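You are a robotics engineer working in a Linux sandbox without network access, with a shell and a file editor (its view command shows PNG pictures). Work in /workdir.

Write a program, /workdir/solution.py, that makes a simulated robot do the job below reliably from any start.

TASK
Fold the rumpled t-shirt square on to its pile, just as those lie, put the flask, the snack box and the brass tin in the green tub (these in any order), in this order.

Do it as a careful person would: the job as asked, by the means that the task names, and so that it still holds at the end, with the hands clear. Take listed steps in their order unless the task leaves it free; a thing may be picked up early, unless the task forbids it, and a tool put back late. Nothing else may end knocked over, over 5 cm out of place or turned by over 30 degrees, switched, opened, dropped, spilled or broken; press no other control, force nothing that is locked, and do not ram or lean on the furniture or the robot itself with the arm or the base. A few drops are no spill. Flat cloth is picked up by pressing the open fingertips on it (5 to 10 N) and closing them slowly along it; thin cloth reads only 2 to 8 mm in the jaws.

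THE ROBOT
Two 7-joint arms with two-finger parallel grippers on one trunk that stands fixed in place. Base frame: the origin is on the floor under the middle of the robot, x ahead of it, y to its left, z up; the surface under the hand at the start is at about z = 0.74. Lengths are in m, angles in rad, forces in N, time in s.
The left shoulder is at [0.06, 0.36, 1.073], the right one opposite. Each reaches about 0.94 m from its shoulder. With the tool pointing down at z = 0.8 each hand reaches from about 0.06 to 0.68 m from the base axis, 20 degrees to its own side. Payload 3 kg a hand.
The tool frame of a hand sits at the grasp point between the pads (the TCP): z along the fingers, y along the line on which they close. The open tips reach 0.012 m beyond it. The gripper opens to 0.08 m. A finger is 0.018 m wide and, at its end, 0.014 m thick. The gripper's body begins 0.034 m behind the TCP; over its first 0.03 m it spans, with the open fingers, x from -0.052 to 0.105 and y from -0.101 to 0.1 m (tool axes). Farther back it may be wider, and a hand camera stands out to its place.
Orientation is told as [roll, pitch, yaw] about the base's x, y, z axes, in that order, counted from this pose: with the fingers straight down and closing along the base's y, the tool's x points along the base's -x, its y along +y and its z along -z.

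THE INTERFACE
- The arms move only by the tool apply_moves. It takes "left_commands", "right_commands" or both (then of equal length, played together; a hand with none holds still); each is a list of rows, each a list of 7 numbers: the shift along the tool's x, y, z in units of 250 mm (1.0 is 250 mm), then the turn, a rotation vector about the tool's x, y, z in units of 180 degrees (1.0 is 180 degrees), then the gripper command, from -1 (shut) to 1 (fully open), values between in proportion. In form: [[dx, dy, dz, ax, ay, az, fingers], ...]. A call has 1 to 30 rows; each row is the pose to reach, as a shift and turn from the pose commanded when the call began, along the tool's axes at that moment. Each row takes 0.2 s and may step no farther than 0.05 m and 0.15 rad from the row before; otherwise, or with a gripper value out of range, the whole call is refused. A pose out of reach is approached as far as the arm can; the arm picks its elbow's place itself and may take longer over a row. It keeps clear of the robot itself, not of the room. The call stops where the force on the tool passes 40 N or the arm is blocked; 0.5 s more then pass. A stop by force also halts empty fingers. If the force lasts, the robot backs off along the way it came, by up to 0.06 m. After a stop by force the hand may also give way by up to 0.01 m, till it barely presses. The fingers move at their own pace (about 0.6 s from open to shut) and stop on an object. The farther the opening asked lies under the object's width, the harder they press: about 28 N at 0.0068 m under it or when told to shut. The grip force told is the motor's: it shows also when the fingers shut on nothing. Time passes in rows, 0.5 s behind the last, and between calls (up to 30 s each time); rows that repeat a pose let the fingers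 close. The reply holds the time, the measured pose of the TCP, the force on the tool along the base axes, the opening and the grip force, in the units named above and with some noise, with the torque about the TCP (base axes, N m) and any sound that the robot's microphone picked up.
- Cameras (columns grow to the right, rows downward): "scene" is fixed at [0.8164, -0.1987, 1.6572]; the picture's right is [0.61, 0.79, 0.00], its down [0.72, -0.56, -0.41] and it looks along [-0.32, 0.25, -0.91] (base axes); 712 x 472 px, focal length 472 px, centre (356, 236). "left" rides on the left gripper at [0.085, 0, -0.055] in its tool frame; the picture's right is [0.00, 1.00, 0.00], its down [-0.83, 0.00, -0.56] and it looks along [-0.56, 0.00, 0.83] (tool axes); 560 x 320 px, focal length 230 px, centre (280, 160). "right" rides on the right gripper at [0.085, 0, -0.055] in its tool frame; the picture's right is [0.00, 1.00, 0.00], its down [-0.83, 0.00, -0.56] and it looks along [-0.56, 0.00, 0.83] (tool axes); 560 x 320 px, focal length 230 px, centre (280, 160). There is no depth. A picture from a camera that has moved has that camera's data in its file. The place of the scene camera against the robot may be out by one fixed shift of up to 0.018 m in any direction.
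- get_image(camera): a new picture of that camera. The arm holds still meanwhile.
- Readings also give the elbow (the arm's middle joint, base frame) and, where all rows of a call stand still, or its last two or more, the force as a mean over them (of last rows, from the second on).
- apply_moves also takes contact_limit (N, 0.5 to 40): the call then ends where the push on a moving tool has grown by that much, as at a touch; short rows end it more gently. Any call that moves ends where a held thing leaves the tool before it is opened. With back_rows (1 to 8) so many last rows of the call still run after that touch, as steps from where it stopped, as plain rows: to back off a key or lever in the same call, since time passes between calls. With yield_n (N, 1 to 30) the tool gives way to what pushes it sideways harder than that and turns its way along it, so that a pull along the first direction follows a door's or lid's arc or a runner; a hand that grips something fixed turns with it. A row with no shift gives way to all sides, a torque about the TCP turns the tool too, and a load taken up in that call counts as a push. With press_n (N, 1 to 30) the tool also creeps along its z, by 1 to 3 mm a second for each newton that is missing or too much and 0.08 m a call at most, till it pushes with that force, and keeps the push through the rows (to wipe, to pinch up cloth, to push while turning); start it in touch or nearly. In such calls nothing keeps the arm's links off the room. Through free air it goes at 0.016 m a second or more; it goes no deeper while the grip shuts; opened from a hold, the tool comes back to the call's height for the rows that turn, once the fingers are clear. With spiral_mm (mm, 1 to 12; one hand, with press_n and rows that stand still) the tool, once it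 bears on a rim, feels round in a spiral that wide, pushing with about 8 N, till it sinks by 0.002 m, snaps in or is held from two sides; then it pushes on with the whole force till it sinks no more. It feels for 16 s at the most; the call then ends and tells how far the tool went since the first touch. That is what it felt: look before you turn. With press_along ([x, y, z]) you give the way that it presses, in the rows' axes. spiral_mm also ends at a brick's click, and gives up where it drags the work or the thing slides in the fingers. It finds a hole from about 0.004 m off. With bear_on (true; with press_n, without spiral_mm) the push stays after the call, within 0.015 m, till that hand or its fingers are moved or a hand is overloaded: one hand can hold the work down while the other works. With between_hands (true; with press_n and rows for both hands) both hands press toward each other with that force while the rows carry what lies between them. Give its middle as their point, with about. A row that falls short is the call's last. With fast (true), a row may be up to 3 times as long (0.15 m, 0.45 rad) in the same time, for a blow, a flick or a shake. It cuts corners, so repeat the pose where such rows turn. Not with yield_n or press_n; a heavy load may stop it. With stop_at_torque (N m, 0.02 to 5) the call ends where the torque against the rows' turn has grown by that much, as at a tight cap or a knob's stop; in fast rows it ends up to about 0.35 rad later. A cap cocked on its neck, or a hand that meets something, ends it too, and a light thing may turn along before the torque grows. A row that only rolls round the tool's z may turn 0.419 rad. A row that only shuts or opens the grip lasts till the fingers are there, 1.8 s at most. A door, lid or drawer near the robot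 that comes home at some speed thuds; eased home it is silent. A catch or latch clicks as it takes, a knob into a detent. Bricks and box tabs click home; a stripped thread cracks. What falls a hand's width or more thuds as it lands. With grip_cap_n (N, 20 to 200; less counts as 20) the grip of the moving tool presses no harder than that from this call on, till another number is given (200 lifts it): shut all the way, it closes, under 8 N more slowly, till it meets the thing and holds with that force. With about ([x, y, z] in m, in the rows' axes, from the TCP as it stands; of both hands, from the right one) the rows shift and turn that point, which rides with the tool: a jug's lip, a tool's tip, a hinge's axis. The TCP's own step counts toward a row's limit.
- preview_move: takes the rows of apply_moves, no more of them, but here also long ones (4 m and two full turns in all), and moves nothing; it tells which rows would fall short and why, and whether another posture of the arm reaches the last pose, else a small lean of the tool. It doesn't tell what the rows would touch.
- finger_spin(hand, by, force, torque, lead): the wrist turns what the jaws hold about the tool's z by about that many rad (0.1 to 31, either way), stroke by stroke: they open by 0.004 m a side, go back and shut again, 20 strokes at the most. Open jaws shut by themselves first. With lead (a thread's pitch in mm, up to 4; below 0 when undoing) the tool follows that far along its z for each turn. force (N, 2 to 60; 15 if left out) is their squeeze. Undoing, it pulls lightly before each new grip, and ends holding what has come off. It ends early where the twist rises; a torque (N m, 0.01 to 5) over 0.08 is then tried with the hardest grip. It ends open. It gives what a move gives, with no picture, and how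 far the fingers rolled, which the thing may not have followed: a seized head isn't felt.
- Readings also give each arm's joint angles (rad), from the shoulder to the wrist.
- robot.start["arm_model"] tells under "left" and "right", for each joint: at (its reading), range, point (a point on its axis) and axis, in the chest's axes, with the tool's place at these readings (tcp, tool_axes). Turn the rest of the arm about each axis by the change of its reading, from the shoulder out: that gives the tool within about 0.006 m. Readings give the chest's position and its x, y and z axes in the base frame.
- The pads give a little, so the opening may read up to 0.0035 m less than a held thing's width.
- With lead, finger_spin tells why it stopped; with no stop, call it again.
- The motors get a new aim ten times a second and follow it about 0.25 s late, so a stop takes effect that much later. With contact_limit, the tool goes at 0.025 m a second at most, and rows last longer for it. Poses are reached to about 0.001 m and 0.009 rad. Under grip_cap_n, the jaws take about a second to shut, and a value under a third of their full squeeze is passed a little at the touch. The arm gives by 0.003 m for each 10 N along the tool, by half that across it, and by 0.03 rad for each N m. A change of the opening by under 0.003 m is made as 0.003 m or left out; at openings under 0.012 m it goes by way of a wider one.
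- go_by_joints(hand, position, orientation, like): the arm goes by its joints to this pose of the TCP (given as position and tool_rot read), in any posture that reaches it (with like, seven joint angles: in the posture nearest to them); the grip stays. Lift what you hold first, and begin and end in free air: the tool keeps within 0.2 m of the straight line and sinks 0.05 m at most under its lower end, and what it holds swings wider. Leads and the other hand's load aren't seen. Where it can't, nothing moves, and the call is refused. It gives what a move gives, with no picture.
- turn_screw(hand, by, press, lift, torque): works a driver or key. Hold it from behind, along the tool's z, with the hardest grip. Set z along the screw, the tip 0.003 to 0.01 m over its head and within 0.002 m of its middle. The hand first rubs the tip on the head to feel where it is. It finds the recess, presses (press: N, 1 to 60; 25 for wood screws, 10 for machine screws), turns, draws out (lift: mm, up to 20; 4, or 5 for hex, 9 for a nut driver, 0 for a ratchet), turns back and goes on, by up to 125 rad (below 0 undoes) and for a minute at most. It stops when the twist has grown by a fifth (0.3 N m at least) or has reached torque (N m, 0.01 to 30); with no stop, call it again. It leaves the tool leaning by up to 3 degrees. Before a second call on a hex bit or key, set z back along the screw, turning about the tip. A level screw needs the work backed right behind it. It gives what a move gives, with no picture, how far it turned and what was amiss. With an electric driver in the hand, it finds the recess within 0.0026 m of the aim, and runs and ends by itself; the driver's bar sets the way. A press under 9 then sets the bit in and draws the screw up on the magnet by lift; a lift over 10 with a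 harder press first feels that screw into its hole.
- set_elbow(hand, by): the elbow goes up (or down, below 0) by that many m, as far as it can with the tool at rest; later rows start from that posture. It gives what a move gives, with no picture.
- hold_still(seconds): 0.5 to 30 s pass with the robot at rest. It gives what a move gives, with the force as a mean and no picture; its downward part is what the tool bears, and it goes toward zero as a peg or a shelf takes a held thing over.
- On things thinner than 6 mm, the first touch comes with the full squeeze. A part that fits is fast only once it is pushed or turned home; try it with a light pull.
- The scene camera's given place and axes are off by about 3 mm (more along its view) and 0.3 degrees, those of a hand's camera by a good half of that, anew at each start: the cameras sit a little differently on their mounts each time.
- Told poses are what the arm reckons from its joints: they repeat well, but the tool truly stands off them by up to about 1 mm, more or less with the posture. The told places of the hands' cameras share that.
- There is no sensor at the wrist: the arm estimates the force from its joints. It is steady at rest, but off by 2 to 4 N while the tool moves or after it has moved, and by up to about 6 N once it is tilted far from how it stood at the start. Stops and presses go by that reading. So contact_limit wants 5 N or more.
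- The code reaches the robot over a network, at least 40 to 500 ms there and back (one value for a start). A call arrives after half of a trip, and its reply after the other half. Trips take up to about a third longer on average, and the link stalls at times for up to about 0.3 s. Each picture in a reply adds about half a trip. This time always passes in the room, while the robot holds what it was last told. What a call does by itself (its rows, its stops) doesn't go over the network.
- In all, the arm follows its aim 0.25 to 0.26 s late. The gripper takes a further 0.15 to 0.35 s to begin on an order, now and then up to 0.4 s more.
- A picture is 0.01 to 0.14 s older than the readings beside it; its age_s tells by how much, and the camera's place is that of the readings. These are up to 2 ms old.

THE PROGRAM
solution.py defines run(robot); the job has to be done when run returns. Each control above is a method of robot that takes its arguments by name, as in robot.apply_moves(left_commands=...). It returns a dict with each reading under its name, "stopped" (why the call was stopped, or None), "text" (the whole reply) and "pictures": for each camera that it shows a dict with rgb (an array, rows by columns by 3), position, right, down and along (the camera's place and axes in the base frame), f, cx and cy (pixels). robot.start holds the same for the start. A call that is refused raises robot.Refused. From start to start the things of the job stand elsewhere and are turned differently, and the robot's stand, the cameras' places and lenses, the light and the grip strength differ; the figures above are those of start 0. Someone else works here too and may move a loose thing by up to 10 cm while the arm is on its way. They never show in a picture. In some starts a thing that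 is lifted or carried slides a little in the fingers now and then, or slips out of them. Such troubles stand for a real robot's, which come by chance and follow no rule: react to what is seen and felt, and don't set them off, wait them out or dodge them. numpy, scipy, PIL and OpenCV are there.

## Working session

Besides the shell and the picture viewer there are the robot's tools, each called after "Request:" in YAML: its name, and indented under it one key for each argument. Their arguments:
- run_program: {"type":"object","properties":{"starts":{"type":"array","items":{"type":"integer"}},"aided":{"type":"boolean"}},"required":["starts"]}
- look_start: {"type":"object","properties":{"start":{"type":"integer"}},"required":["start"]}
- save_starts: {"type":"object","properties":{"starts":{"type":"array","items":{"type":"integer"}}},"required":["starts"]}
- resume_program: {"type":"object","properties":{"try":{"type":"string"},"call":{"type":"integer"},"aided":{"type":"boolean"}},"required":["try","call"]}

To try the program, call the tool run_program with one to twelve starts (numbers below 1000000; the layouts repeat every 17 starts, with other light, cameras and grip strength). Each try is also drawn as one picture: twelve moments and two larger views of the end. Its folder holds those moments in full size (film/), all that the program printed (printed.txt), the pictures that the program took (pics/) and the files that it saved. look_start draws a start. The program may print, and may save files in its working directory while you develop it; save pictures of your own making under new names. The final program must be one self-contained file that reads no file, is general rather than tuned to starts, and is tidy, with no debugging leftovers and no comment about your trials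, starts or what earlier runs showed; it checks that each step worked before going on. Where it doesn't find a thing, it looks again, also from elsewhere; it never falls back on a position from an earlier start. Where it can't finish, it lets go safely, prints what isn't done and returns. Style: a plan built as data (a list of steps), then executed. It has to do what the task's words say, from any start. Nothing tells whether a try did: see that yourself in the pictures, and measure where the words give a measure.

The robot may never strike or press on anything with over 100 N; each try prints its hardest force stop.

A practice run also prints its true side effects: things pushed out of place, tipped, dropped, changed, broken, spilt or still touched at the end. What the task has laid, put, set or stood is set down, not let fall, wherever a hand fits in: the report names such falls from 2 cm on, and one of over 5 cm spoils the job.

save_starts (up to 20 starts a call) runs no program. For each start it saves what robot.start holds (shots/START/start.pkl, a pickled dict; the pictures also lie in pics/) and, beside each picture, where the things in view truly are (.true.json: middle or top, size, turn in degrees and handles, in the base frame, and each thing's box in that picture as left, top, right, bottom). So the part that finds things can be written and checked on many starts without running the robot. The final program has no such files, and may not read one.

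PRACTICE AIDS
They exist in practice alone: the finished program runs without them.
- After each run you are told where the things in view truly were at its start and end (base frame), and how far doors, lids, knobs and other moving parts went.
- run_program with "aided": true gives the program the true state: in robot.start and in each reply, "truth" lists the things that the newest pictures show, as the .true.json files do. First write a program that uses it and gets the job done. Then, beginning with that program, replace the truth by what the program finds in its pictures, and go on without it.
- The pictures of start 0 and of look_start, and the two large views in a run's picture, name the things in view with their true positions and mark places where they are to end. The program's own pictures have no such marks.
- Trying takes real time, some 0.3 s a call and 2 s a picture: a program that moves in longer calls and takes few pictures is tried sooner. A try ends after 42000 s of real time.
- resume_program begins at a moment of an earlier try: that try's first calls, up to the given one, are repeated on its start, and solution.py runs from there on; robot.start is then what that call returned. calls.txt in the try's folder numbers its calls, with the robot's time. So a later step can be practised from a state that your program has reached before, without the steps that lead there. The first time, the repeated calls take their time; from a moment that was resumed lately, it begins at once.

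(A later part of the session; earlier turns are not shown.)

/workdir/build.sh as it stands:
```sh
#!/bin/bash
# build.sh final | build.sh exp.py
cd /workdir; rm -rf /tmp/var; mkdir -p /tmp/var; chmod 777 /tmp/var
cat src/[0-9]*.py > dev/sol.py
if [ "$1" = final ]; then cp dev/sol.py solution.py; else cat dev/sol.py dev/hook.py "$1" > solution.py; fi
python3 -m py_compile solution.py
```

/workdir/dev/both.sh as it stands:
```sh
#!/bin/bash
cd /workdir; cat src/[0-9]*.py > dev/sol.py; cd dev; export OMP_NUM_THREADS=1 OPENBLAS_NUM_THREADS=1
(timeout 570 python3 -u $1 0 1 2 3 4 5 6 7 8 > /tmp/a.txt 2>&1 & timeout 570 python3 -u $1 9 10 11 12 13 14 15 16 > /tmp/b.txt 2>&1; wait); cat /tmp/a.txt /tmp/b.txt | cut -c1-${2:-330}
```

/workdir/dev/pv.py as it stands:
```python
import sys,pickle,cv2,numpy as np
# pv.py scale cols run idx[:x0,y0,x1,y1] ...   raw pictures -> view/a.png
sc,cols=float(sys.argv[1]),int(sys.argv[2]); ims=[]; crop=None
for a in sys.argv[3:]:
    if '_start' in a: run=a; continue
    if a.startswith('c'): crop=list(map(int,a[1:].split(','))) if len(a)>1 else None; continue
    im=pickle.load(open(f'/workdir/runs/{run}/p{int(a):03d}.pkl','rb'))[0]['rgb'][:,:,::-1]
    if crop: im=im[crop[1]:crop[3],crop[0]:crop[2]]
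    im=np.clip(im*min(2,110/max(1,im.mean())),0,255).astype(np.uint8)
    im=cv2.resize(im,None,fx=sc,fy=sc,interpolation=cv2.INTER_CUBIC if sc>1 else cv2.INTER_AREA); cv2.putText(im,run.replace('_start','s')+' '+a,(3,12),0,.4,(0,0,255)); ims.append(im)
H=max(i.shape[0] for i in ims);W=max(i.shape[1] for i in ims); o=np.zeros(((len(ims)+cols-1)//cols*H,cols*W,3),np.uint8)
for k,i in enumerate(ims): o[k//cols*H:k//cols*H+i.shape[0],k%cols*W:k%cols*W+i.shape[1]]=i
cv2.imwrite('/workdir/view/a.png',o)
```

```bash
cd /workdir; grep -n -B6 -A14 "PIC p014" runs/025_start0/log.txt | cut -c1-150; python3 dev/pv.py 1 2 025_start0 13 14 15 16
```

```text
54-41 PIC p013 right look_down<see<g
55-  # see ('flask', [0.54, 0.173], np.float64(-0.01))
56-  choice 0.1 {'right': [2.94, 0.0, -0.0]}
57-42 t=82.8/151 go_home<begin 13 |r 0.500 -0.341 1.030 F-1 0 1.8 w80.0 g0
58-43 t=83.8/153 take_posture<enter 2 |r 0.500 -0.340 1.030 F1 1 -0.4 w80.0 g0
59-44 t=87.2/158 enter<begin 13 |r 0.540 0.173 0.970 F1 -0 0.8 w80.0 g0
60:45 PIC p014 right aim_again<carry<bring
61-  choice 0.1 {'right': [3.14, 0.43, -0.0]}
62-46 t=90.8/166 go_home<begin 13 |r 0.499 -0.340 1.030 F-1 -1 0.5 w80.0 g0
63-47 t=91.8/168 take_posture<enter 2 |r 0.499 -0.340 1.030 F0 -1 0.0 w80.0 g0
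64-48 t=95.1/176 enter<begin 13 |r 0.485 0.173 1.070 F-0 1 -1.2 w80.0 g0
65-49 PIC p015 right look_down<see<g
66-  # see ('flask', [0.54, 0.174], np.float64(-1.57))
67-  choice 0.2 {'left': [0.0, 0.0, 0.0]}
68-50 t=100.1/185 go_home<begin 13 |r 0.500 -0.341 1.030 F-1 -0 -0.1 w80.0 g0
69-51 t=102.5/190 swing_out<begin 9 |l 0.499 0.339 1.030 F2 0 0.5 w80.0 g0
70-52 t=107.5/197 take_posture<enter J |l 0.500 0.340 1.030 F1 2 0.1 w80.0 g0
71-53 t=109.4/200 enter<begin 6 |l 0.540 0.173 0.970 F0 2 0.1 w80.0 g0
72-54 PIC p016 left aim_again<carry<bring
73-55 t=110.5/203 aim_again<carry 1 |l 0.537 0.177 0.970 F2 -1 0.8 w80.0 g0
74-56 t=116.0/212 carry<bring 4 |l 0.538 0.177 0.848 F-0 0 2.5 w80.0 g0
```

View /workdir/view/a.png

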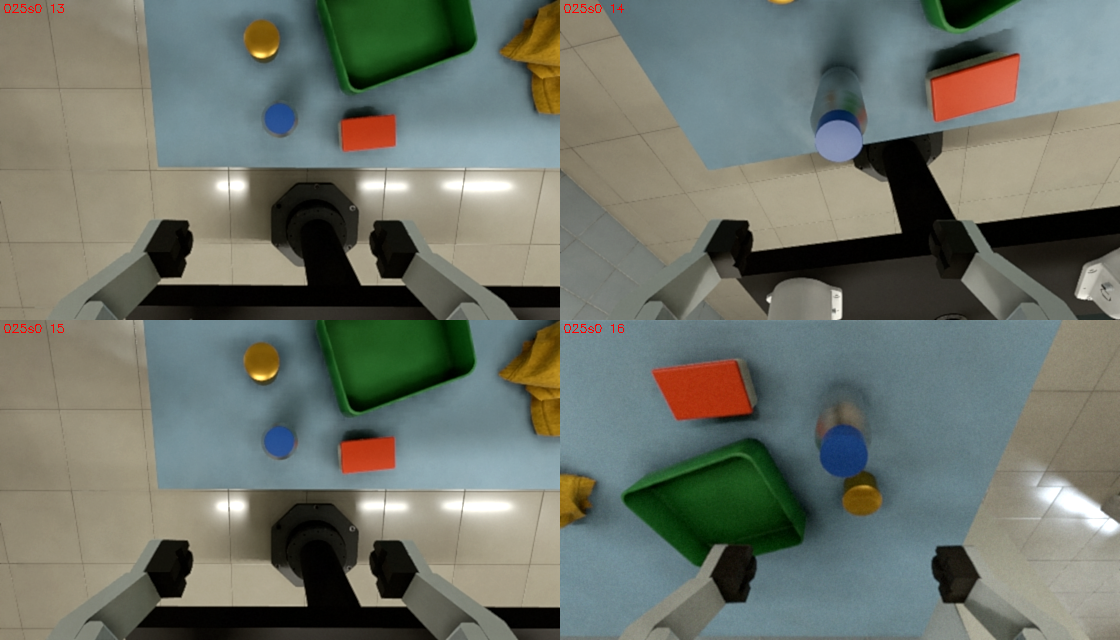

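```bash
cd /workdir; ./build.sh dev/e_full.py; rm -rf dev/old/src_026; cp -r src dev/old/src_026; dev/both.sh k_all.py 260
```

```text
0 near 0.45 hang 1.5 catch 4.2 [0.49/0.11,0.49/-0.15] hem 4.7 [0.49/0.13,0.49/-0.17] hem 1.6 [0.86/0.13,0.86/-0.17] hem 0.3 | flip [0.72/0.21,0.43/0.21] double 1.2 | flip False [0.43/0.21,0.71/0.20] double 6.6 P 1.0 P 0.0 [ 0.55 -0.15] -0.3 | [0.49/-0.05,0.63/
1 near 0.40 hang 0.5 catch 3.3 [0.44/0.11,0.44/-0.16] hem 4.7 [0.44/0.13,0.44/-0.17] hem 2.2 [0.81/0.13,0.81/-0.17] hem 0.2 | flip [0.74/0.21,0.44/0.21] double 1.5 [0.44/0.13,0.44/-0.17] hem 2.7 | flip [0.40/0.21,0.68/0.20] double 1.4 P 1.8 P 0.0 [ 0.52 -0.15]
2 near 0.24 hang 3.3 catch 3.0 [0.41/0.12,0.41/-0.15] hem 5.0 [0.41/0.13,0.41/-0.17] hem 0.6 [0.79/0.13,0.79/-0.17] hem 0.2 | flip [0.71/0.21,0.41/0.21] double 1.0 [0.41/0.13,0.41/-0.17] hem 0.8 | flip [0.39/0.21,0.67/0.20] double 1.4 P 0.0 P 0.0 [ 0.52 -0.14]
3 near 0.30 hang 1.0 catch 3.1 [0.41/0.12,0.41/-0.15] hem 5.0 [0.41/0.13,0.41/-0.17] hem 0.6 [0.79/0.13,0.79/-0.17] hem 0.2 | flip [0.71/0.21,0.41/0.21] double 1.0 [0.41/0.13,0.41/-0.17] hem 0.8 | flip [0.41/0.21,0.70/0.20] double 3.3 P 0.0 P 0.0 [ 0.52 -0.15]
4 near 0.45 hang 0.9 catch 4.5 [0.49/0.11,0.49/-0.15] hem 4.3 [0.49/0.13,0.49/-0.17] hem 1.6 [0.86/0.13,0.86/-0.17] hem 0.2 | flip False | flip False [0.42/0.21,0.71/0.20] double 5.0 P 0.0 P 0.0 [ 0.57 -0.15] -0.3 | [0.46/-0.19,0.61/-0.23] pile 3.6 | off [0.56
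5 near 0.24 hang 2.3 catch 3.0 [0.41/0.12,0.41/-0.15] hem 3.2 [0.41/0.13,0.41/-0.17] hem 0.6 [0.79/0.13,0.79/-0.17] hem 0.2 | flip [0.71/0.21,0.41/0.21] double 1.0 [0.41/0.13,0.41/-0.17] hem 0.7 | flip [0.39/0.21,0.67/0.20] double 1.4 P 0.0 P 0.0 [ 0.52 -0.14]
6 near 0.25 hang 2.2 catch 3.1 [0.41/0.11,0.41/-0.15] hem 3.5 [0.41/0.13,0.41/-0.17] hem 0.7 [0.79/0.13,0.79/-0.17] hem 0.2 | flip [0.71/0.21,0.41/0.21] double 1.0 [0.41/0.13,0.41/-0.17] hem 0.7 | flip [0.39/0.21,0.67/0.20] double 1.3 P 0.0 P 0.0 [ 0.52 -0.14]
7 near 0.20 hang 3.4 catch 3.3 [0.79/0.11,0.79/-0.15] hem 0.2 [0.79/0.13,0.79/-0.17] hem 0.2 [0.79/0.13,0.79/-0.17] hem 0.2 | flip [0.71/0.21,0.41/0.21] double 1.0 | flip False [0.39/0.21,0.67/0.20] double 1.4 P 0.0 P 0.0 [ 0.52 -0.14] -0.31 | [0.45/-0.05,0.60
8 near 0.20 hang 4.4 catch 2.9 [0.79/0.12,0.79/-0.15] hem 0.2 [0.79/0.13,0.79/-0.17] hem 0.2 [0.79/0.13,0.79/-0.17] hem 0.2 | flip [0.71/0.21,0.41/0.21] double 1.0 | flip False [0.39/0.21,0.67/0.20] double 1.4 P 0.0 P 0.0 [ 0.52 -0.14] -0.31 | [0.45/-0.05,0.60
9 near 0.24 hang 1.5 catch 3.0 [0.41/0.12,0.41/-0.15] hem 5.0 [0.41/0.13,0.41/-0.17] hem 0.6 [0.79/0.13,0.79/-0.17] hem 0.2 | flip [0.71/0.21,0.41/0.21] double 1.0 [0.41/0.13,0.41/-0.17] hem 0.8 | flip [0.39/0.21,0.67/0.20] double 1.4 P 0.0 P 0.0 [ 0.52 -0.14]
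10 near 0.30 hang 1.2 catch 3.1 [0.41/0.11,0.41/-0.15] hem 3.5 [0.41/0.13,0.41/-0.17] hem 0.7 [0.79/0.13,0.79/-0.17] hem 0.2 | flip [0.71/0.21,0.41/0.21] double 1.0 [0.41/0.13,0.41/-0.17] hem 0.7 | flip [0.39/0.21,0.67/0.20] double 1.3 P 0.0 P 0.0 [ 0.52 -0.14
11 near 0.35 hang 1.1 catch 3.0 [0.41/0.11,0.41/-0.15] hem 3.5 [0.41/0.13,0.41/-0.17] hem 0.7 [0.79/0.13,0.79/-0.17] hem 0.2 | flip [0.71/0.21,0.41/0.21] double 1.0 [0.41/0.13,0.41/-0.17] hem 0.7 | flip [0.39/0.21,0.67/0.20] double 1.3 P 0.0 P 0.0 [ 0.52 -0.15
12 near 0.25 hang 2.3 catch 3.0 [0.41/0.11,0.41/-0.15] hem 3.5 [0.41/0.13,0.41/-0.17] hem 0.8 [0.79/0.13,0.79/-0.17] hem 0.2 | flip [0.71/0.21,0.41/0.21] double 1.0 [0.41/0.13,0.41/-0.17] hem 0.7 | flip [0.39/0.21,0.67/0.20] double 1.3 P 0.0 P 0.0 [ 0.52 -0.14
13 near 0.24 hang 1.5 catch 3.1 [0.41/0.12,0.41/-0.15] hem 5.0 [0.41/0.13,0.41/-0.17] hem 0.6 [0.79/0.13,0.79/-0.17] hem 0.2 | flip [0.74/0.21,0.44/0.21] double 1.4 [0.41/0.13,0.41/-0.17] hem 0.8 | flip [0.39/0.21,0.67/0.20] double 1.4 P 0.0 P 0.0 [ 0.52 -0.14
14 near 0.30 hang 2.3 catch 3.0 MISS left [0.404 0.034 1.106] [0.013] [0.41/0.12,0.41/-0.15] hem 5.0 [0.41/0.13,0.41/-0.17] hem 0.6 [0.79/0.13,0.79/-0.17] hem 0.2 | flip [0.68/0.21,0.38/0.21] double 1.1 [0.41/0.13,0.41/-0.17] hem 0.7 | flip [0.39/0.21,0.67/0.2
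15 near 0.25 hang 2.1 catch 3.0 [0.41/0.11,0.41/-0.15] hem 3.5 [0.41/0.13,0.41/-0.17] hem 0.6 [0.79/0.13,0.79/-0.17] hem 0.2 | flip [0.71/0.21,0.41/0.21] double 1.0 [0.41/0.13,0.41/-0.17] hem 0.8 | flip [0.39/0.21,0.67/0.20] double 1.4 P 0.0 P 0.0 [ 0.52 -0.14
16 near 0.35 hang 1.2 catch 3.0 [0.41/0.11,0.41/-0.15] hem 3.5 [0.41/0.12,0.41/-0.16] hem 0.7 [0.79/0.13,0.79/-0.17] hem 0.2 | flip [0.71/0.21,0.41/0.21] double 1.0 [0.41/0.13,0.41/-0.17] hem 0.8 | flip [0.39/0.21,0.67/0.20] double 1.4 P 0.0 P 0.0 [ 0.52 -0.15
```

Request:
run_program:
  starts: [154,156,157,158,159,160,161,162,163,164,167,169]
  aided: true

```text
start 154: the program ran to its end; ended at 1072 s after 396 calls; force stops 0; side effects: none; picture: runs/026_start154/film.png
truly, at the start (base frame, m): yellow t-shirt middle [0.707, -0.273, 0.766], its own corners (two of the hem, then the upper outer ends) [[0.725, -0.279, 0.741], [0.688, -0.223, 0.741], [0.665, -0.188, 0.745], [0.776, -0.343, 0.741]], the middle of its top edge [0.701, -0.158, 0.741], 24% lying open; flask middle [0.471, 0.152, 0.807], turned -46.0 degrees; school basket top [0.67, 0.167, 0.745], turned 174.0 degrees; snack box middle [0.59, -0.054, 0.758], turned 79.0 degrees; brass tin middle [0.853, 0.014, 0.762], turned -51.0 degrees; green tub middle [0.67, 0.167, 0.765], turned 174.0 degrees
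truly, at the end (base frame, m): yellow t-shirt middle [0.626, -0.603, 0.795], its own corners (two of the hem, then the upper outer ends) [[0.718, -0.575, 0.783], [0.714, -0.61, 0.783], [0.643, -0.551, 0.782], [0.655, -0.644, 0.798]], the middle of its top edge [0.737, -0.601, 0.784], 27% lying open; flask middle [0.64, 0.224, 0.812], turned 9.0 degrees; school basket top [0.669, 0.17, 0.745], turned 174.0 degrees; snack box middle [0.642, 0.139, 0.763], turned 83.0 degrees; brass tin middle [0.714, 0.195, 0.767], turned -53.0 degrees; folded yellow t-shirt middle [0.635, -0.6, 0.771], turned -90.0 degrees; folded yellow t-shirt middle [0.637, -0.604, 0.75], turned -92.0 degrees

start 156: the program ran to its end; ended at 918 s after 385 calls; force stops 0; side effects: none; picture: runs/026_start156/film.png
truly, at the start (base frame, m): yellow t-shirt middle [0.62, -0.268, 0.766], its own corners (two of the hem, then the upper outer ends) [[0.638, -0.271, 0.741], [0.592, -0.222, 0.741], [0.563, -0.192, 0.745], [0.7, -0.325, 0.741]], the middle of its top edge [0.594, -0.156, 0.741], 24% lying open; flask middle [0.406, 0.26, 0.807], turned 123.0 degrees; school basket top [0.557, 0.04, 0.745], turned -177.0 degrees; snack box middle [0.401, 0.111, 0.758], turned 69.0 degrees; brass tin middle [0.749, -0.051, 0.762], turned -110.0 degrees; green tub middle [0.557, 0.04, 0.765], turned -177.0 degrees
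truly, at the end (base frame, m): yellow t-shirt middle [0.535, -0.599, 0.795], its own corners (two of the hem, then the upper outer ends) [[0.629, -0.58, 0.783], [0.615, -0.61, 0.783], [0.565, -0.55, 0.783], [0.561, -0.627, 0.794]], the middle of its top edge [0.646, -0.595, 0.79], 27% lying open; flask middle [0.595, -0.006, 0.812], turned 127.0 degrees; school basket top [0.561, 0.04, 0.745], turned -177.0 degrees; snack box middle [0.584, 0.076, 0.763], turned 94.0 degrees; brass tin middle [0.524, 0.01, 0.767], turned -54.0 degrees; folded yellow t-shirt middle [0.547, -0.6, 0.771], turned -92.0 degrees; folded yellow t-shirt middle [0.548, -0.604, 0.75], turned -93.0 degrees; green tub middle [0.561, 0.04, 0.765], turned -177.0 degrees

start 157: the program ran to its end; ended at 1282 s after 475 calls; force stops 0; side effects: none; picture: runs/026_start157/film.png
truly, at the start (base frame, m): yellow t-shirt middle [0.66, -0.171, 0.766], its own corners (two of the hem, then the upper outer ends) [[0.675, -0.182, 0.741], [0.66, -0.117, 0.741], [0.65, -0.076, 0.745], [0.7, -0.261, 0.741]], the middle of its top edge [0.695, -0.061, 0.741], 24% lying open; flask middle [0.504, 0.239, 0.807], turned -168.0 degrees; school basket top [0.721, 0.122, 0.745], turned 68.0 degrees; snack box middle [0.529, -0.001, 0.758], turned -23.0 degrees; brass tin middle [0.896, 0.083, 0.762], turned 16.0 degrees; green tub middle [0.721, 0.122, 0.765], turned 68.0 degrees; folded yellow t-shirt middle [0.691, -0.555, 0.771], turned -89.0 degrees
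truly, at the end (base frame, m): yellow t-shirt middle [0.677, -0.551, 0.797], its own corners (two of the hem, then the upper outer ends) [[0.78, -0.524, 0.788], [0.748, -0.545, 0.787], [0.678, -0.516, 0.783], [0.692, -0.559, 0.798]], the middle of its top edge [0.793, -0.551, 0.791], 27% lying open; flask middle [0.785, 0.135, 0.812], turned -167.0 degrees; school basket top [0.722, 0.122, 0.745], turned 69.0 degrees; snack box middle [0.702, 0.158, 0.763], turned -22.0 degrees; brass tin middle [0.737, 0.073, 0.767], turned -125.0 degrees; folded yellow t-shirt middle [0.683, -0.55, 0.771], turned -89.0 degrees; folded yellow t-shirt middle [0.684, -0.552, 0.75], turned -91.0 degrees; green tub middle [0.722, 0.122, 0.765], turned 69.0 degrees

start 158: the program ran to its end; ended at 1016 s after 483 calls; force stops 0; side effects: none; picture: runs/026_start158/film.png
truly, at the start (base frame, m): yellow t-shirt middle [0.497, -0.245, 0.766], its own corners (two of the hem, then the upper outer ends) [[0.515, -0.251, 0.741], [0.479, -0.194, 0.741], [0.456, -0.159, 0.745], [0.565, -0.317, 0.741]], the middle of its top edge [0.493, -0.13, 0.741], 24% lying open; flask middle [0.333, 0.144, 0.807], turned 19.0 degrees; school basket top [0.487, 0.232, 0.745], turned 4.0 degrees; snack box middle [0.389, -0.044, 0.758], turned -123.0 degrees; brass tin middle [0.733, -0.047, 0.762], turned -88.0 degrees; green tub middle [0.487, 0.232, 0.765], turned 4.0 degrees; folded yellow t-shirt middle [0.491, -0.555, 0.771], turned -89.0 degrees
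truly, at the end (base frame, m): yellow t-shirt middle [0.485, -0.549, 0.797], its own corners (two of the hem, then the upper outer ends) [[0.58, -0.526, 0.783], [0.563, -0.554, 0.783], [0.506, -0.495, 0.782], [0.497, -0.566, 0.796]], the middle of its top edge [0.589, -0.554, 0.784], 26% lying open; flask middle [0.532, 0.185, 0.812], turned 59.0 degrees; school basket top [0.489, 0.232, 0.745], turned 4.0 degrees; snack box middle [0.515, 0.267, 0.763], turned -86.0 degrees; brass tin middle [0.447, 0.197, 0.767], turned -49.0 degrees; green tub middle [0.489, 0.232, 0.765], turned 4.0 degrees; folded yellow t-shirt middle [0.491, -0.55, 0.771], turned -90.0 degrees; folded yellow t-shirt middle [0.492, -0.554, 0.75], turned -92.0 degrees

start 159: the program ran to its end; ended at 1064 s after 387 calls; force stops 0; side effects: none; picture: runs/026_start159/film.png
truly, at the start (base frame, m): yellow t-shirt middle [0.496, -0.408, 0.766], its own corners (two of the hem, then the upper outer ends) [[0.513, -0.417, 0.741], [0.486, -0.355, 0.741], [0.469, -0.317, 0.745], [0.553, -0.489, 0.741]], the middle of its top edge [0.51, -0.294, 0.741], 24% lying open; flask middle [0.439, 0.141, 0.807], turned 67.0 degrees; school basket top [0.547, -0.11, 0.745], turned -69.0 degrees; snack box middle [0.546, 0.118, 0.758], turned 142.0 degrees; brass tin middle [0.836, -0.016, 0.762], turned 65.0 degrees; green tub middle [0.547, -0.11, 0.765], turned -69.0 degrees; folded yellow t-shirt middle [0.541, -0.705, 0.771], turned -89.0 degrees
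truly, at the end (base frame, m): yellow t-shirt middle [0.539, -0.696, 0.796], its own corners (two of the hem, then the upper outer ends) [[0.608, -0.658, 0.785], [0.608, -0.686, 0.783], [0.54, -0.644, 0.783], [0.568, -0.699, 0.795]], the middle of its top edge [0.658, -0.716, 0.8], 28% lying open; flask middle [0.584, -0.063, 0.812], turned 66.0 degrees; school basket top [0.548, -0.113, 0.745], turned -69.0 degrees; snack box middle [0.508, -0.102, 0.763], turned -159.0 degrees; brass tin middle [0.592, -0.141, 0.767], turned -26.0 degrees; green tub middle [0.548, -0.113, 0.765], turned -69.0 degrees; folded yellow t-shirt middle [0.54, -0.702, 0.771], turned -90.0 degrees

start 160: the program ran to its end; ended at 1318 s after 499 calls; force stops 0; side effects: flask was let fall 4 cm into its place; picture: runs/026_start160/film.png
truly, at the start (base frame, m): yellow t-shirt middle [0.443, -0.406, 0.766], its own corners (two of the hem, then the upper outer ends) [[0.461, -0.411, 0.741], [0.422, -0.357, 0.741], [0.397, -0.323, 0.745], [0.515, -0.474, 0.741]], the middle of its top edge [0.432, -0.292, 0.741], 24% lying open; flask middle [0.398, 0.18, 0.807], turned 69.0 degrees; school basket top [0.431, 0.002, 0.745], turned 168.0 degrees; snack box middle [0.313, -0.227, 0.758], turned -90.0 degrees; brass tin middle [0.65, -0.011, 0.762], turned 97.0 degrees; green tub middle [0.431, 0.002, 0.765], turned 168.0 degrees
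truly, at the end (base frame, m): yellow t-shirt middle [0.433, -0.7, 0.796], its own corners (two of the hem, then the upper outer ends) [[0.542, -0.685, 0.783], [0.501, -0.694, 0.783], [0.456, -0.644, 0.783], [0.454, -0.708, 0.797]], the middle of its top edge [0.545, -0.7, 0.787], 26% lying open; flask middle [0.786, -0.781, 0.765], turned -179.0 degrees; school basket top [0.434, 0.001, 0.745], turned 168.0 degrees; snack box middle [0.406, -0.026, 0.763], turned -102.0 degrees; brass tin middle [0.483, 0.022, 0.767], turned 101.0 degrees; green tub middle [0.434, 0.001, 0.765], turned 168.0 degrees; folded yellow t-shirt middle [0.443, -0.7, 0.771], turned -90.0 degrees
Not done: put the flask in the tub (no safe way to carry the flask)

start 161: the program ran to its end; ended at 813 s after 371 calls; force stops 0; side effects: none; picture: runs/026_start161/film.png
truly, at the start (base frame, m): yellow t-shirt middle [0.41, -0.21, 0.766], its own corners (two of the hem, then the upper outer ends) [[0.427, -0.218, 0.741], [0.398, -0.158, 0.741], [0.38, -0.12, 0.745], [0.469, -0.289, 0.741]], the middle of its top edge [0.42, -0.095, 0.741], 24% lying open; flask middle [0.569, -0.049, 0.807], turned -75.0 degrees; school basket top [0.495, 0.155, 0.745], turned 8.0 degrees; snack box middle [0.292, -0.015, 0.758], turned 82.0 degrees; brass tin middle [0.656, -0.074, 0.762], turned 96.0 degrees; green tub middle [0.495, 0.155, 0.765], turned 8.0 degrees; folded yellow t-shirt middle [0.441, -0.605, 0.771], turned -89.0 degrees; folded yellow t-shirt middle [0.44, -0.613, 0.75], turned -91.0 degrees
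truly, at the end (base frame, m): yellow t-shirt middle [0.434, -0.599, 0.796], its own corners (two of the hem, then the upper outer ends) [[0.503, -0.603, 0.783], [0.533, -0.636, 0.783], [0.47, -0.554, 0.783], [0.46, -0.617, 0.798]], the middle of its top edge [0.538, -0.591, 0.787], 26% lying open; flask middle [0.539, 0.109, 0.812], turned -68.0 degrees; school basket top [0.495, 0.155, 0.745], turned 8.0 degrees; snack box middle [0.513, 0.191, 0.763], turned 98.0 degrees; brass tin middle [0.46, 0.12, 0.767], turned 92.0 degrees; green tub middle [0.495, 0.155, 0.765], turned 8.0 degrees; folded yellow t-shirt middle [0.438, -0.602, 0.771], turned -88.0 degrees; folded yellow t-shirt middle [0.439, -0.603, 0.75], turned -91.0 degrees

start 162: the program ran to its end; ended at 1099 s after 406 calls; force stops 0; side effects: none; picture: runs/026_start162/film.png
truly, at the start (base frame, m): yellow t-shirt middle [0.547, -0.424, 0.766], its own corners (two of the hem, then the upper outer ends) [[0.564, -0.432, 0.741], [0.535, -0.371, 0.741], [0.516, -0.334, 0.745], [0.607, -0.503, 0.741]], the middle of its top edge [0.556, -0.309, 0.741], 24% lying open; flask middle [0.546, -0.174, 0.807], turned -6.0 degrees; school basket top [0.416, 0.075, 0.745], turned 171.0 degrees; snack box middle [0.347, -0.253, 0.758], turned 57.0 degrees; brass tin middle [0.644, -0.095, 0.762], turned 102.0 degrees; green tub middle [0.416, 0.075, 0.765], turned 171.0 degrees
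truly, at the end (base frame, m): flask middle [0.392, 0.131, 0.812], turned -15.0 degrees; school basket top [0.417, 0.075, 0.745], turned 170.0 degrees; snack box middle [0.386, 0.046, 0.763], turned -99.0 degrees; brass tin middle [0.464, 0.097, 0.767], turned 64.0 degrees

start 163: the program ran to its end; ended at 942 s after 372 calls; force stops 0; side effects: none; picture: runs/026_start163/film.png
truly, at the start (base frame, m): yellow t-shirt middle [0.582, -0.363, 0.766], its own corners (two of the hem, then the upper outer ends) [[0.6, -0.369, 0.741], [0.563, -0.313, 0.741], [0.54, -0.277, 0.745], [0.651, -0.434, 0.741]], the middle of its top edge [0.577, -0.248, 0.741], 24% lying open; flask middle [0.431, 0.264, 0.807], turned -178.0 degrees; school basket top [0.584, -0.006, 0.745], turned 21.0 degrees; snack box middle [0.375, -0.066, 0.758], turned -18.0 degrees; brass tin middle [0.862, -0.048, 0.762], turned 168.0 degrees; green tub middle [0.584, -0.006, 0.765], turned 21.0 degrees
truly, at the end (base frame, m): yellow t-shirt middle [0.53, -0.653, 0.796], its own corners (two of the hem, then the upper outer ends) [[0.603, -0.595, 0.787], [0.62, -0.671, 0.783], [0.55, -0.613, 0.783], [0.559, -0.673, 0.793]], the middle of its top edge [0.642, -0.663, 0.798], 26% lying open; flask middle [0.638, -0.042, 0.812], turned -180.0 degrees; school basket top [0.586, -0.007, 0.745], turned 21.0 degrees; snack box middle [0.597, 0.033, 0.763], turned -69.0 degrees; brass tin middle [0.561, -0.049, 0.767], turned 82.0 degrees; green tub middle [0.586, -0.007, 0.765], turned 21.0 degrees

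start 164: the program ran to its end; ended at 986 s after 381 calls; force stops 0; side effects: none; picture: runs/026_start164/film.png
truly, at the start (base frame, m): yellow t-shirt middle [0.653, -0.319, 0.766], its own corners (two of the hem, then the upper outer ends) [[0.672, -0.319, 0.741], [0.621, -0.276, 0.741], [0.589, -0.249, 0.745], [0.739, -0.367, 0.741]], the middle of its top edge [0.616, -0.21, 0.741], 24% lying open; flask middle [0.412, -0.135, 0.807], turned 118.0 degrees; school basket top [0.604, 0.049, 0.745], turned -84.0 degrees; snack box middle [0.416, -0.008, 0.758], turned 171.0 degrees; brass tin middle [0.834, -0.154, 0.762], turned -19.0 degrees; green tub middle [0.604, 0.049, 0.765], turned -84.0 degrees; folded yellow t-shirt middle [0.591, -0.705, 0.771], turned -89.0 degrees; folded yellow t-shirt middle [0.59, -0.713, 0.75], turned -91.0 degrees
truly, at the end (base frame, m): yellow t-shirt middle [0.578, -0.707, 0.797], its own corners (two of the hem, then the upper outer ends) [[0.617, -0.674, 0.802], [0.658, -0.712, 0.783], [0.6, -0.66, 0.783], [0.616, -0.731, 0.792]], the middle of its top edge [0.692, -0.703, 0.785], 27% lying open; flask middle [0.655, 0.086, 0.812], turned 152.0 degrees; school basket top [0.606, 0.046, 0.745], turned -84.0 degrees; snack box middle [0.573, 0.07, 0.763], turned -174.0 degrees; brass tin middle [0.642, 0.008, 0.767], turned -6.0 degrees; green tub middle [0.606, 0.046, 0.765], turned -84.0 degrees

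start 167: the program ran to its end; ended at 893 s after 363 calls; force stops 0; side effects: none; picture: runs/026_start167/film.png
truly, at the start (base frame, m): yellow t-shirt middle [0.495, -0.291, 0.766], its own corners (two of the hem, then the upper outer ends) [[0.512, -0.299, 0.741], [0.48, -0.24, 0.741], [0.46, -0.203, 0.745], [0.558, -0.367, 0.741]], the middle of its top edge [0.498, -0.176, 0.741], 24% lying open; flask middle [0.366, 0.088, 0.807], turned -38.0 degrees; school basket top [0.536, 0.027, 0.745], turned -178.0 degrees; snack box middle [0.443, 0.259, 0.758], turned -164.0 degrees; brass tin middle [0.727, 0.161, 0.762], turned -166.0 degrees; green tub middle [0.536, 0.027, 0.765], turned -178.0 degrees
truly, at the end (base frame, m): yellow t-shirt middle [0.535, -0.6, 0.796], its own corners (two of the hem, then the upper outer ends) [[0.626, -0.582, 0.783], [0.615, -0.608, 0.783], [0.543, -0.564, 0.782], [0.574, -0.63, 0.792]], the middle of its top edge [0.643, -0.598, 0.785], 27% lying open; flask middle [0.575, -0.018, 0.812], turned -34.0 degrees; school basket top [0.538, 0.028, 0.745], turned -177.0 degrees; snack box middle [0.566, 0.064, 0.763], turned -88.0 degrees; brass tin middle [0.5, -0.002, 0.767], turned -164.0 degrees; folded yellow t-shirt middle [0.542, -0.601, 0.771], turned -89.0 degrees; folded yellow t-shirt middle [0.544, -0.604, 0.75], turned -91.0 degrees; green tub middle [0.538, 0.028, 0.765], turned -177.0 degrees

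start 169: the program ran to its end; ended at 886 s after 393 calls; force stops 0; side effects: none; picture: runs/026_start169/film.png
truly, at the start (base frame, m): yellow t-shirt middle [0.568, -0.167, 0.766], its own corners (two of the hem, then the upper outer ends) [[0.582, -0.179, 0.741], [0.569, -0.113, 0.741], [0.56, -0.072, 0.745], [0.606, -0.258, 0.741]], the middle of its top edge [0.605, -0.058, 0.741], 24% lying open; flask middle [0.465, 0.322, 0.807], turned -146.0 degrees; school basket top [0.609, 0.123, 0.745], turned 22.0 degrees; snack box middle [0.414, 0.128, 0.758], turned -132.0 degrees; brass tin middle [0.815, 0.121, 0.762], turned -67.0 degrees; green tub middle [0.609, 0.123, 0.765], turned 22.0 degrees
truly, at the end (base frame, m): yellow t-shirt middle [0.583, -0.549, 0.797], its own corners (two of the hem, then the upper outer ends) [[0.68, -0.535, 0.783], [0.662, -0.549, 0.783], [0.611, -0.495, 0.783], [0.6, -0.563, 0.804]], the middle of its top edge [0.695, -0.548, 0.786], 27% lying open; flask middle [0.666, 0.09, 0.812], turned -152.0 degrees; school basket top [0.614, 0.121, 0.745], turned 22.0 degrees; snack box middle [0.624, 0.162, 0.763], turned 113.0 degrees; brass tin middle [0.584, 0.076, 0.767], turned -79.0 degrees; folded yellow t-shirt middle [0.595, -0.553, 0.771], turned -91.0 degrees; folded yellow t-shirt middle [0.597, -0.554, 0.75], turned -92.0 degrees; green tub middle [0.614, 0.121, 0.765], turned 22.0 degrees
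```

```bash
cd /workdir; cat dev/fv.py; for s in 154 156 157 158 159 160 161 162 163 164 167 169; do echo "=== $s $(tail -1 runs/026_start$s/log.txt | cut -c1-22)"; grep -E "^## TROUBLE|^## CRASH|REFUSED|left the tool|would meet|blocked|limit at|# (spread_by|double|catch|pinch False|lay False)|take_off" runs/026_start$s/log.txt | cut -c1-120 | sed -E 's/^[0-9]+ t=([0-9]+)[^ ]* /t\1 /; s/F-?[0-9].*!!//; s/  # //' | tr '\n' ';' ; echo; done
```

```text
"""fv.py RUN... : ortho views of the fold at check_fold and at the last look at the pile"""
from rp import *
from st import montage
ims=[]
for run in sys.argv[1:]:
    L=open(f'/workdir/runs/{run}/log.txt').read().split('\n'); got=[]; last=None; cf=None
    for l in L:
        m=re.search(r'PIC p(\d+) \w+ (\S+)',l)
        if m: last=int(m[1])
        if m and 'check_fold' in m[2]: cf=last
        if "# see ('pile'" in l: sp=last
    for n in(cf,sp):
        if n is None: continue
        P,T=pickle.load(open(f'/workdir/runs/{run}/p{n:03d}.pkl','rb')); t=[t for t in T if t['name']=='yellow t-shirt']
        b=find_thing([P],'pile',TABLE+.02); c=b.centre if b else np.array(t[0]['centre'][:2])
        m=Map([P],c-.16,c+.16,.0011,TABLE+.06); im=np.stack([m.layer(lambda p:p['rgb'][...,k]) for k in(2,1,0)],-1)
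        y=m.coloured('yellow'); im=np.ascontiguousarray(np.clip(im*205/np.percentile(im[y][:,2],90),0,255).astype(np.uint8)[::-1,::-1])[:288,:288].copy()
        cv2.putText(im,run.replace('_start','s')+' p%d'%n,(2,11),0,.4,(255,255,255)); ims.append(im)
        if t: t=t[0]; print(run,n,{k:t[k] for k in t if k in('centre','size','yaw','top_z','neck')},[ (q['centre'],q['yaw']) for q in T if 'folded' in q['name']])
montage(ims,min(len(ims),int(__import__('os').environ.get('C',4))))
=== 154 396 t=1072.2/8831 go_h
catch True;spread_by_sleeves True;spread_by_hem True;double True;
=== 156 385 t=918.4/7743 go_ho
catch True;spread_by_hem True;double True;t804 carry<bring 30 |l 0.704 0.318 0.795  ['stopped in row 6 (left hand): the held thi;
=== 157 475 t=1281.8/10109 go_
catch True;spread_by_sleeves False;catch True;spread_by_sleeves True;spread_by_hem True;double True;
=== 158 483 t=1015.9/7758 go_h
t74 carry<bring 22 |r 0.705 -0.604 0.873  ['stopped in row 17 (right hand): the held thi;t291 carry<bring 28 |l 0.795 0.362 0.793  ['stopped in row 24 (left hand): the held thi;catch True;spread_by_hem True;double True;t863 carry<bring 17 |l 0.617 0.405 0.842  ['stopped in row 4 (left hand): the held thin;
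=== 159 387 t=1063.8/8953 go_h
catch True;spread_by_hem True;double True;
=== 160 499 t=1318.0/8653 go_h
t94 carry<bring 27 |r 0.711 -0.719 0.873  ['stopped in row 26 (right hand): the held thin;t172 carry<bring 18 |r 0.723 -0.803 0.872  ['stopped in row 5 (right hand): the held thi;t247 carry<bring 30 |r 0.312 -0.227 0.855  ['stopped in row 4 (right hand): the held thi;catch True;spread_by_hem True;double True;t1135 carry<bring 30 |r 0.654 -0.616 0.791  ['stopped in row 4 (right hand): the held t;## TROUBLE no safe way to carry the flask;
=== 161 371 t=812.6/7241 go_ho
catch True;spread_by_hem True;double True;
=== 162 406 t=1098.4/8744 go_h
catch True;spread_by_sleeves True;spread_by_hem True;double True;
=== 163 372 t=942.0/8234 go_ho
catch True;spread_by_hem True;double True;
=== 164 381 t=985.7/8547 go_ho
catch True;spread_by_hem True;double True;
=== 167 363 t=893.0/7792 go_ho
catch True;spread_by_hem True;double True;
=== 169 393 t=886.2/8132 go_ho
catch True;spread_by_sleeves True;spread_by_hem True;double True;
```

```bash
cd /workdir; C=6 python3 dev/fv.py 026_start154 026_start156 026_start157 026_start158 026_start159 026_start160 026_start161 026_start162 026_start163 026_start164 026_start167 026_start169 | cut -c1-260
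```

```text
026_start154 47 {'centre': [0.491, -0.148, 0.795], 'top_z': 0.826, 'neck': [0.6, -0.167, 0.785]} [([0.499, -0.156, 0.75], -103.0)]
026_start154 49 {'centre': [0.626, -0.603, 0.795], 'top_z': 0.826, 'neck': [0.737, -0.601, 0.784]} [([0.637, -0.604, 0.75], -92.0)]
026_start156 42 {'centre': [0.505, -0.139, 0.795], 'top_z': 0.818, 'neck': [0.614, -0.157, 0.79]} [([0.514, -0.15, 0.75], -106.0)]
026_start156 44 {'centre': [0.535, -0.599, 0.795], 'top_z': 0.818, 'neck': [0.646, -0.595, 0.79]} [([0.548, -0.604, 0.75], -93.0)]
026_start157 52 {'centre': [0.541, -0.145, 0.797], 'top_z': 0.827, 'neck': [0.654, -0.164, 0.791]} [([0.545, -0.156, 0.75], -101.0)]
026_start157 54 {'centre': [0.677, -0.551, 0.797], 'top_z': 0.827, 'neck': [0.793, -0.551, 0.791]} [([0.684, -0.552, 0.75], -91.0)]
026_start158 69 {'centre': [0.507, -0.14, 0.797], 'top_z': 0.821, 'neck': [0.606, -0.169, 0.784]} [([0.51, -0.151, 0.75], -106.0)]
026_start158 71 {'centre': [0.485, -0.549, 0.797], 'top_z': 0.82, 'neck': [0.589, -0.554, 0.784]} [([0.492, -0.554, 0.75], -92.0)]
026_start159 42 {'centre': [0.521, -0.138, 0.797], 'top_z': 0.824, 'neck': [0.631, -0.185, 0.801]} [([0.519, -0.153, 0.75], -106.0)]
026_start159 45 {'centre': [0.539, -0.696, 0.796], 'top_z': 0.823, 'neck': [0.658, -0.716, 0.8]} [([0.542, -0.703, 0.75], -92.0)]
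026_start160 68 {'centre': [0.509, -0.141, 0.796], 'top_z': 0.82, 'neck': [0.617, -0.169, 0.787]} [([0.516, -0.152, 0.75], -106.0)]
026_start160 71 {'centre': [0.433, -0.7, 0.796], 'top_z': 0.82, 'neck': [0.545, -0.7, 0.787]} [([0.445, -0.703, 0.75], -92.0)]
026_start161 42 {'centre': [0.514, -0.142, 0.796], 'top_z': 0.821, 'neck': [0.617, -0.162, 0.787]} [([0.515, -0.153, 0.75], -106.0)]
026_start161 44 {'centre': [0.434, -0.599, 0.796], 'top_z': 0.821, 'neck': [0.538, -0.591, 0.787]} [([0.439, -0.603, 0.75], -91.0)]
026_start162 47 {'centre': [0.507, -0.142, 0.795], 'top_z': 0.826, 'neck': [0.618, -0.162, 0.784]} [([0.514, -0.151, 0.75], -106.0)]
026_start162 50 {'centre': [0.484, -0.751, 0.795], 'top_z': 0.826, 'neck': [0.597, -0.743, 0.784]} [([0.495, -0.752, 0.75], -92.0)]
026_start163 42 {'centre': [0.519, -0.142, 0.797], 'top_z': 0.826, 'neck': [0.625, -0.174, 0.799]} [([0.517, -0.152, 0.75], -106.0)]
026_start163 44 {'centre': [0.53, -0.653, 0.796], 'top_z': 0.824, 'neck': [0.642, -0.663, 0.798]} [([0.533, -0.653, 0.75], -92.0)]
026_start164 42 {'centre': [0.514, -0.143, 0.797], 'top_z': 0.825, 'neck': [0.626, -0.162, 0.786]} [([0.511, -0.15, 0.75], -106.0)]
026_start164 45 {'centre': [0.578, -0.707, 0.797], 'top_z': 0.826, 'neck': [0.692, -0.703, 0.785]} [([0.579, -0.704, 0.75], -92.0)]
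026_start167 42 {'centre': [0.509, -0.141, 0.796], 'top_z': 0.821, 'neck': [0.614, -0.165, 0.785]} [([0.514, -0.152, 0.75], -106.0)]
026_start167 44 {'centre': [0.535, -0.6, 0.796], 'top_z': 0.82, 'neck': [0.643, -0.598, 0.785]} [([0.544, -0.604, 0.75], -91.0)]
026_start169 47 {'centre': [0.495, -0.139, 0.797], 'top_z': 0.821, 'neck': [0.605, -0.155, 0.787]} [([0.504, -0.155, 0.75], -102.0)]
026_start169 49 {'centre': [0.583, -0.549, 0.797], 'top_z': 0.821, 'neck': [0.695, -0.548, 0.786]} [([0.597, -0.554, 0.75], -92.0)]
```

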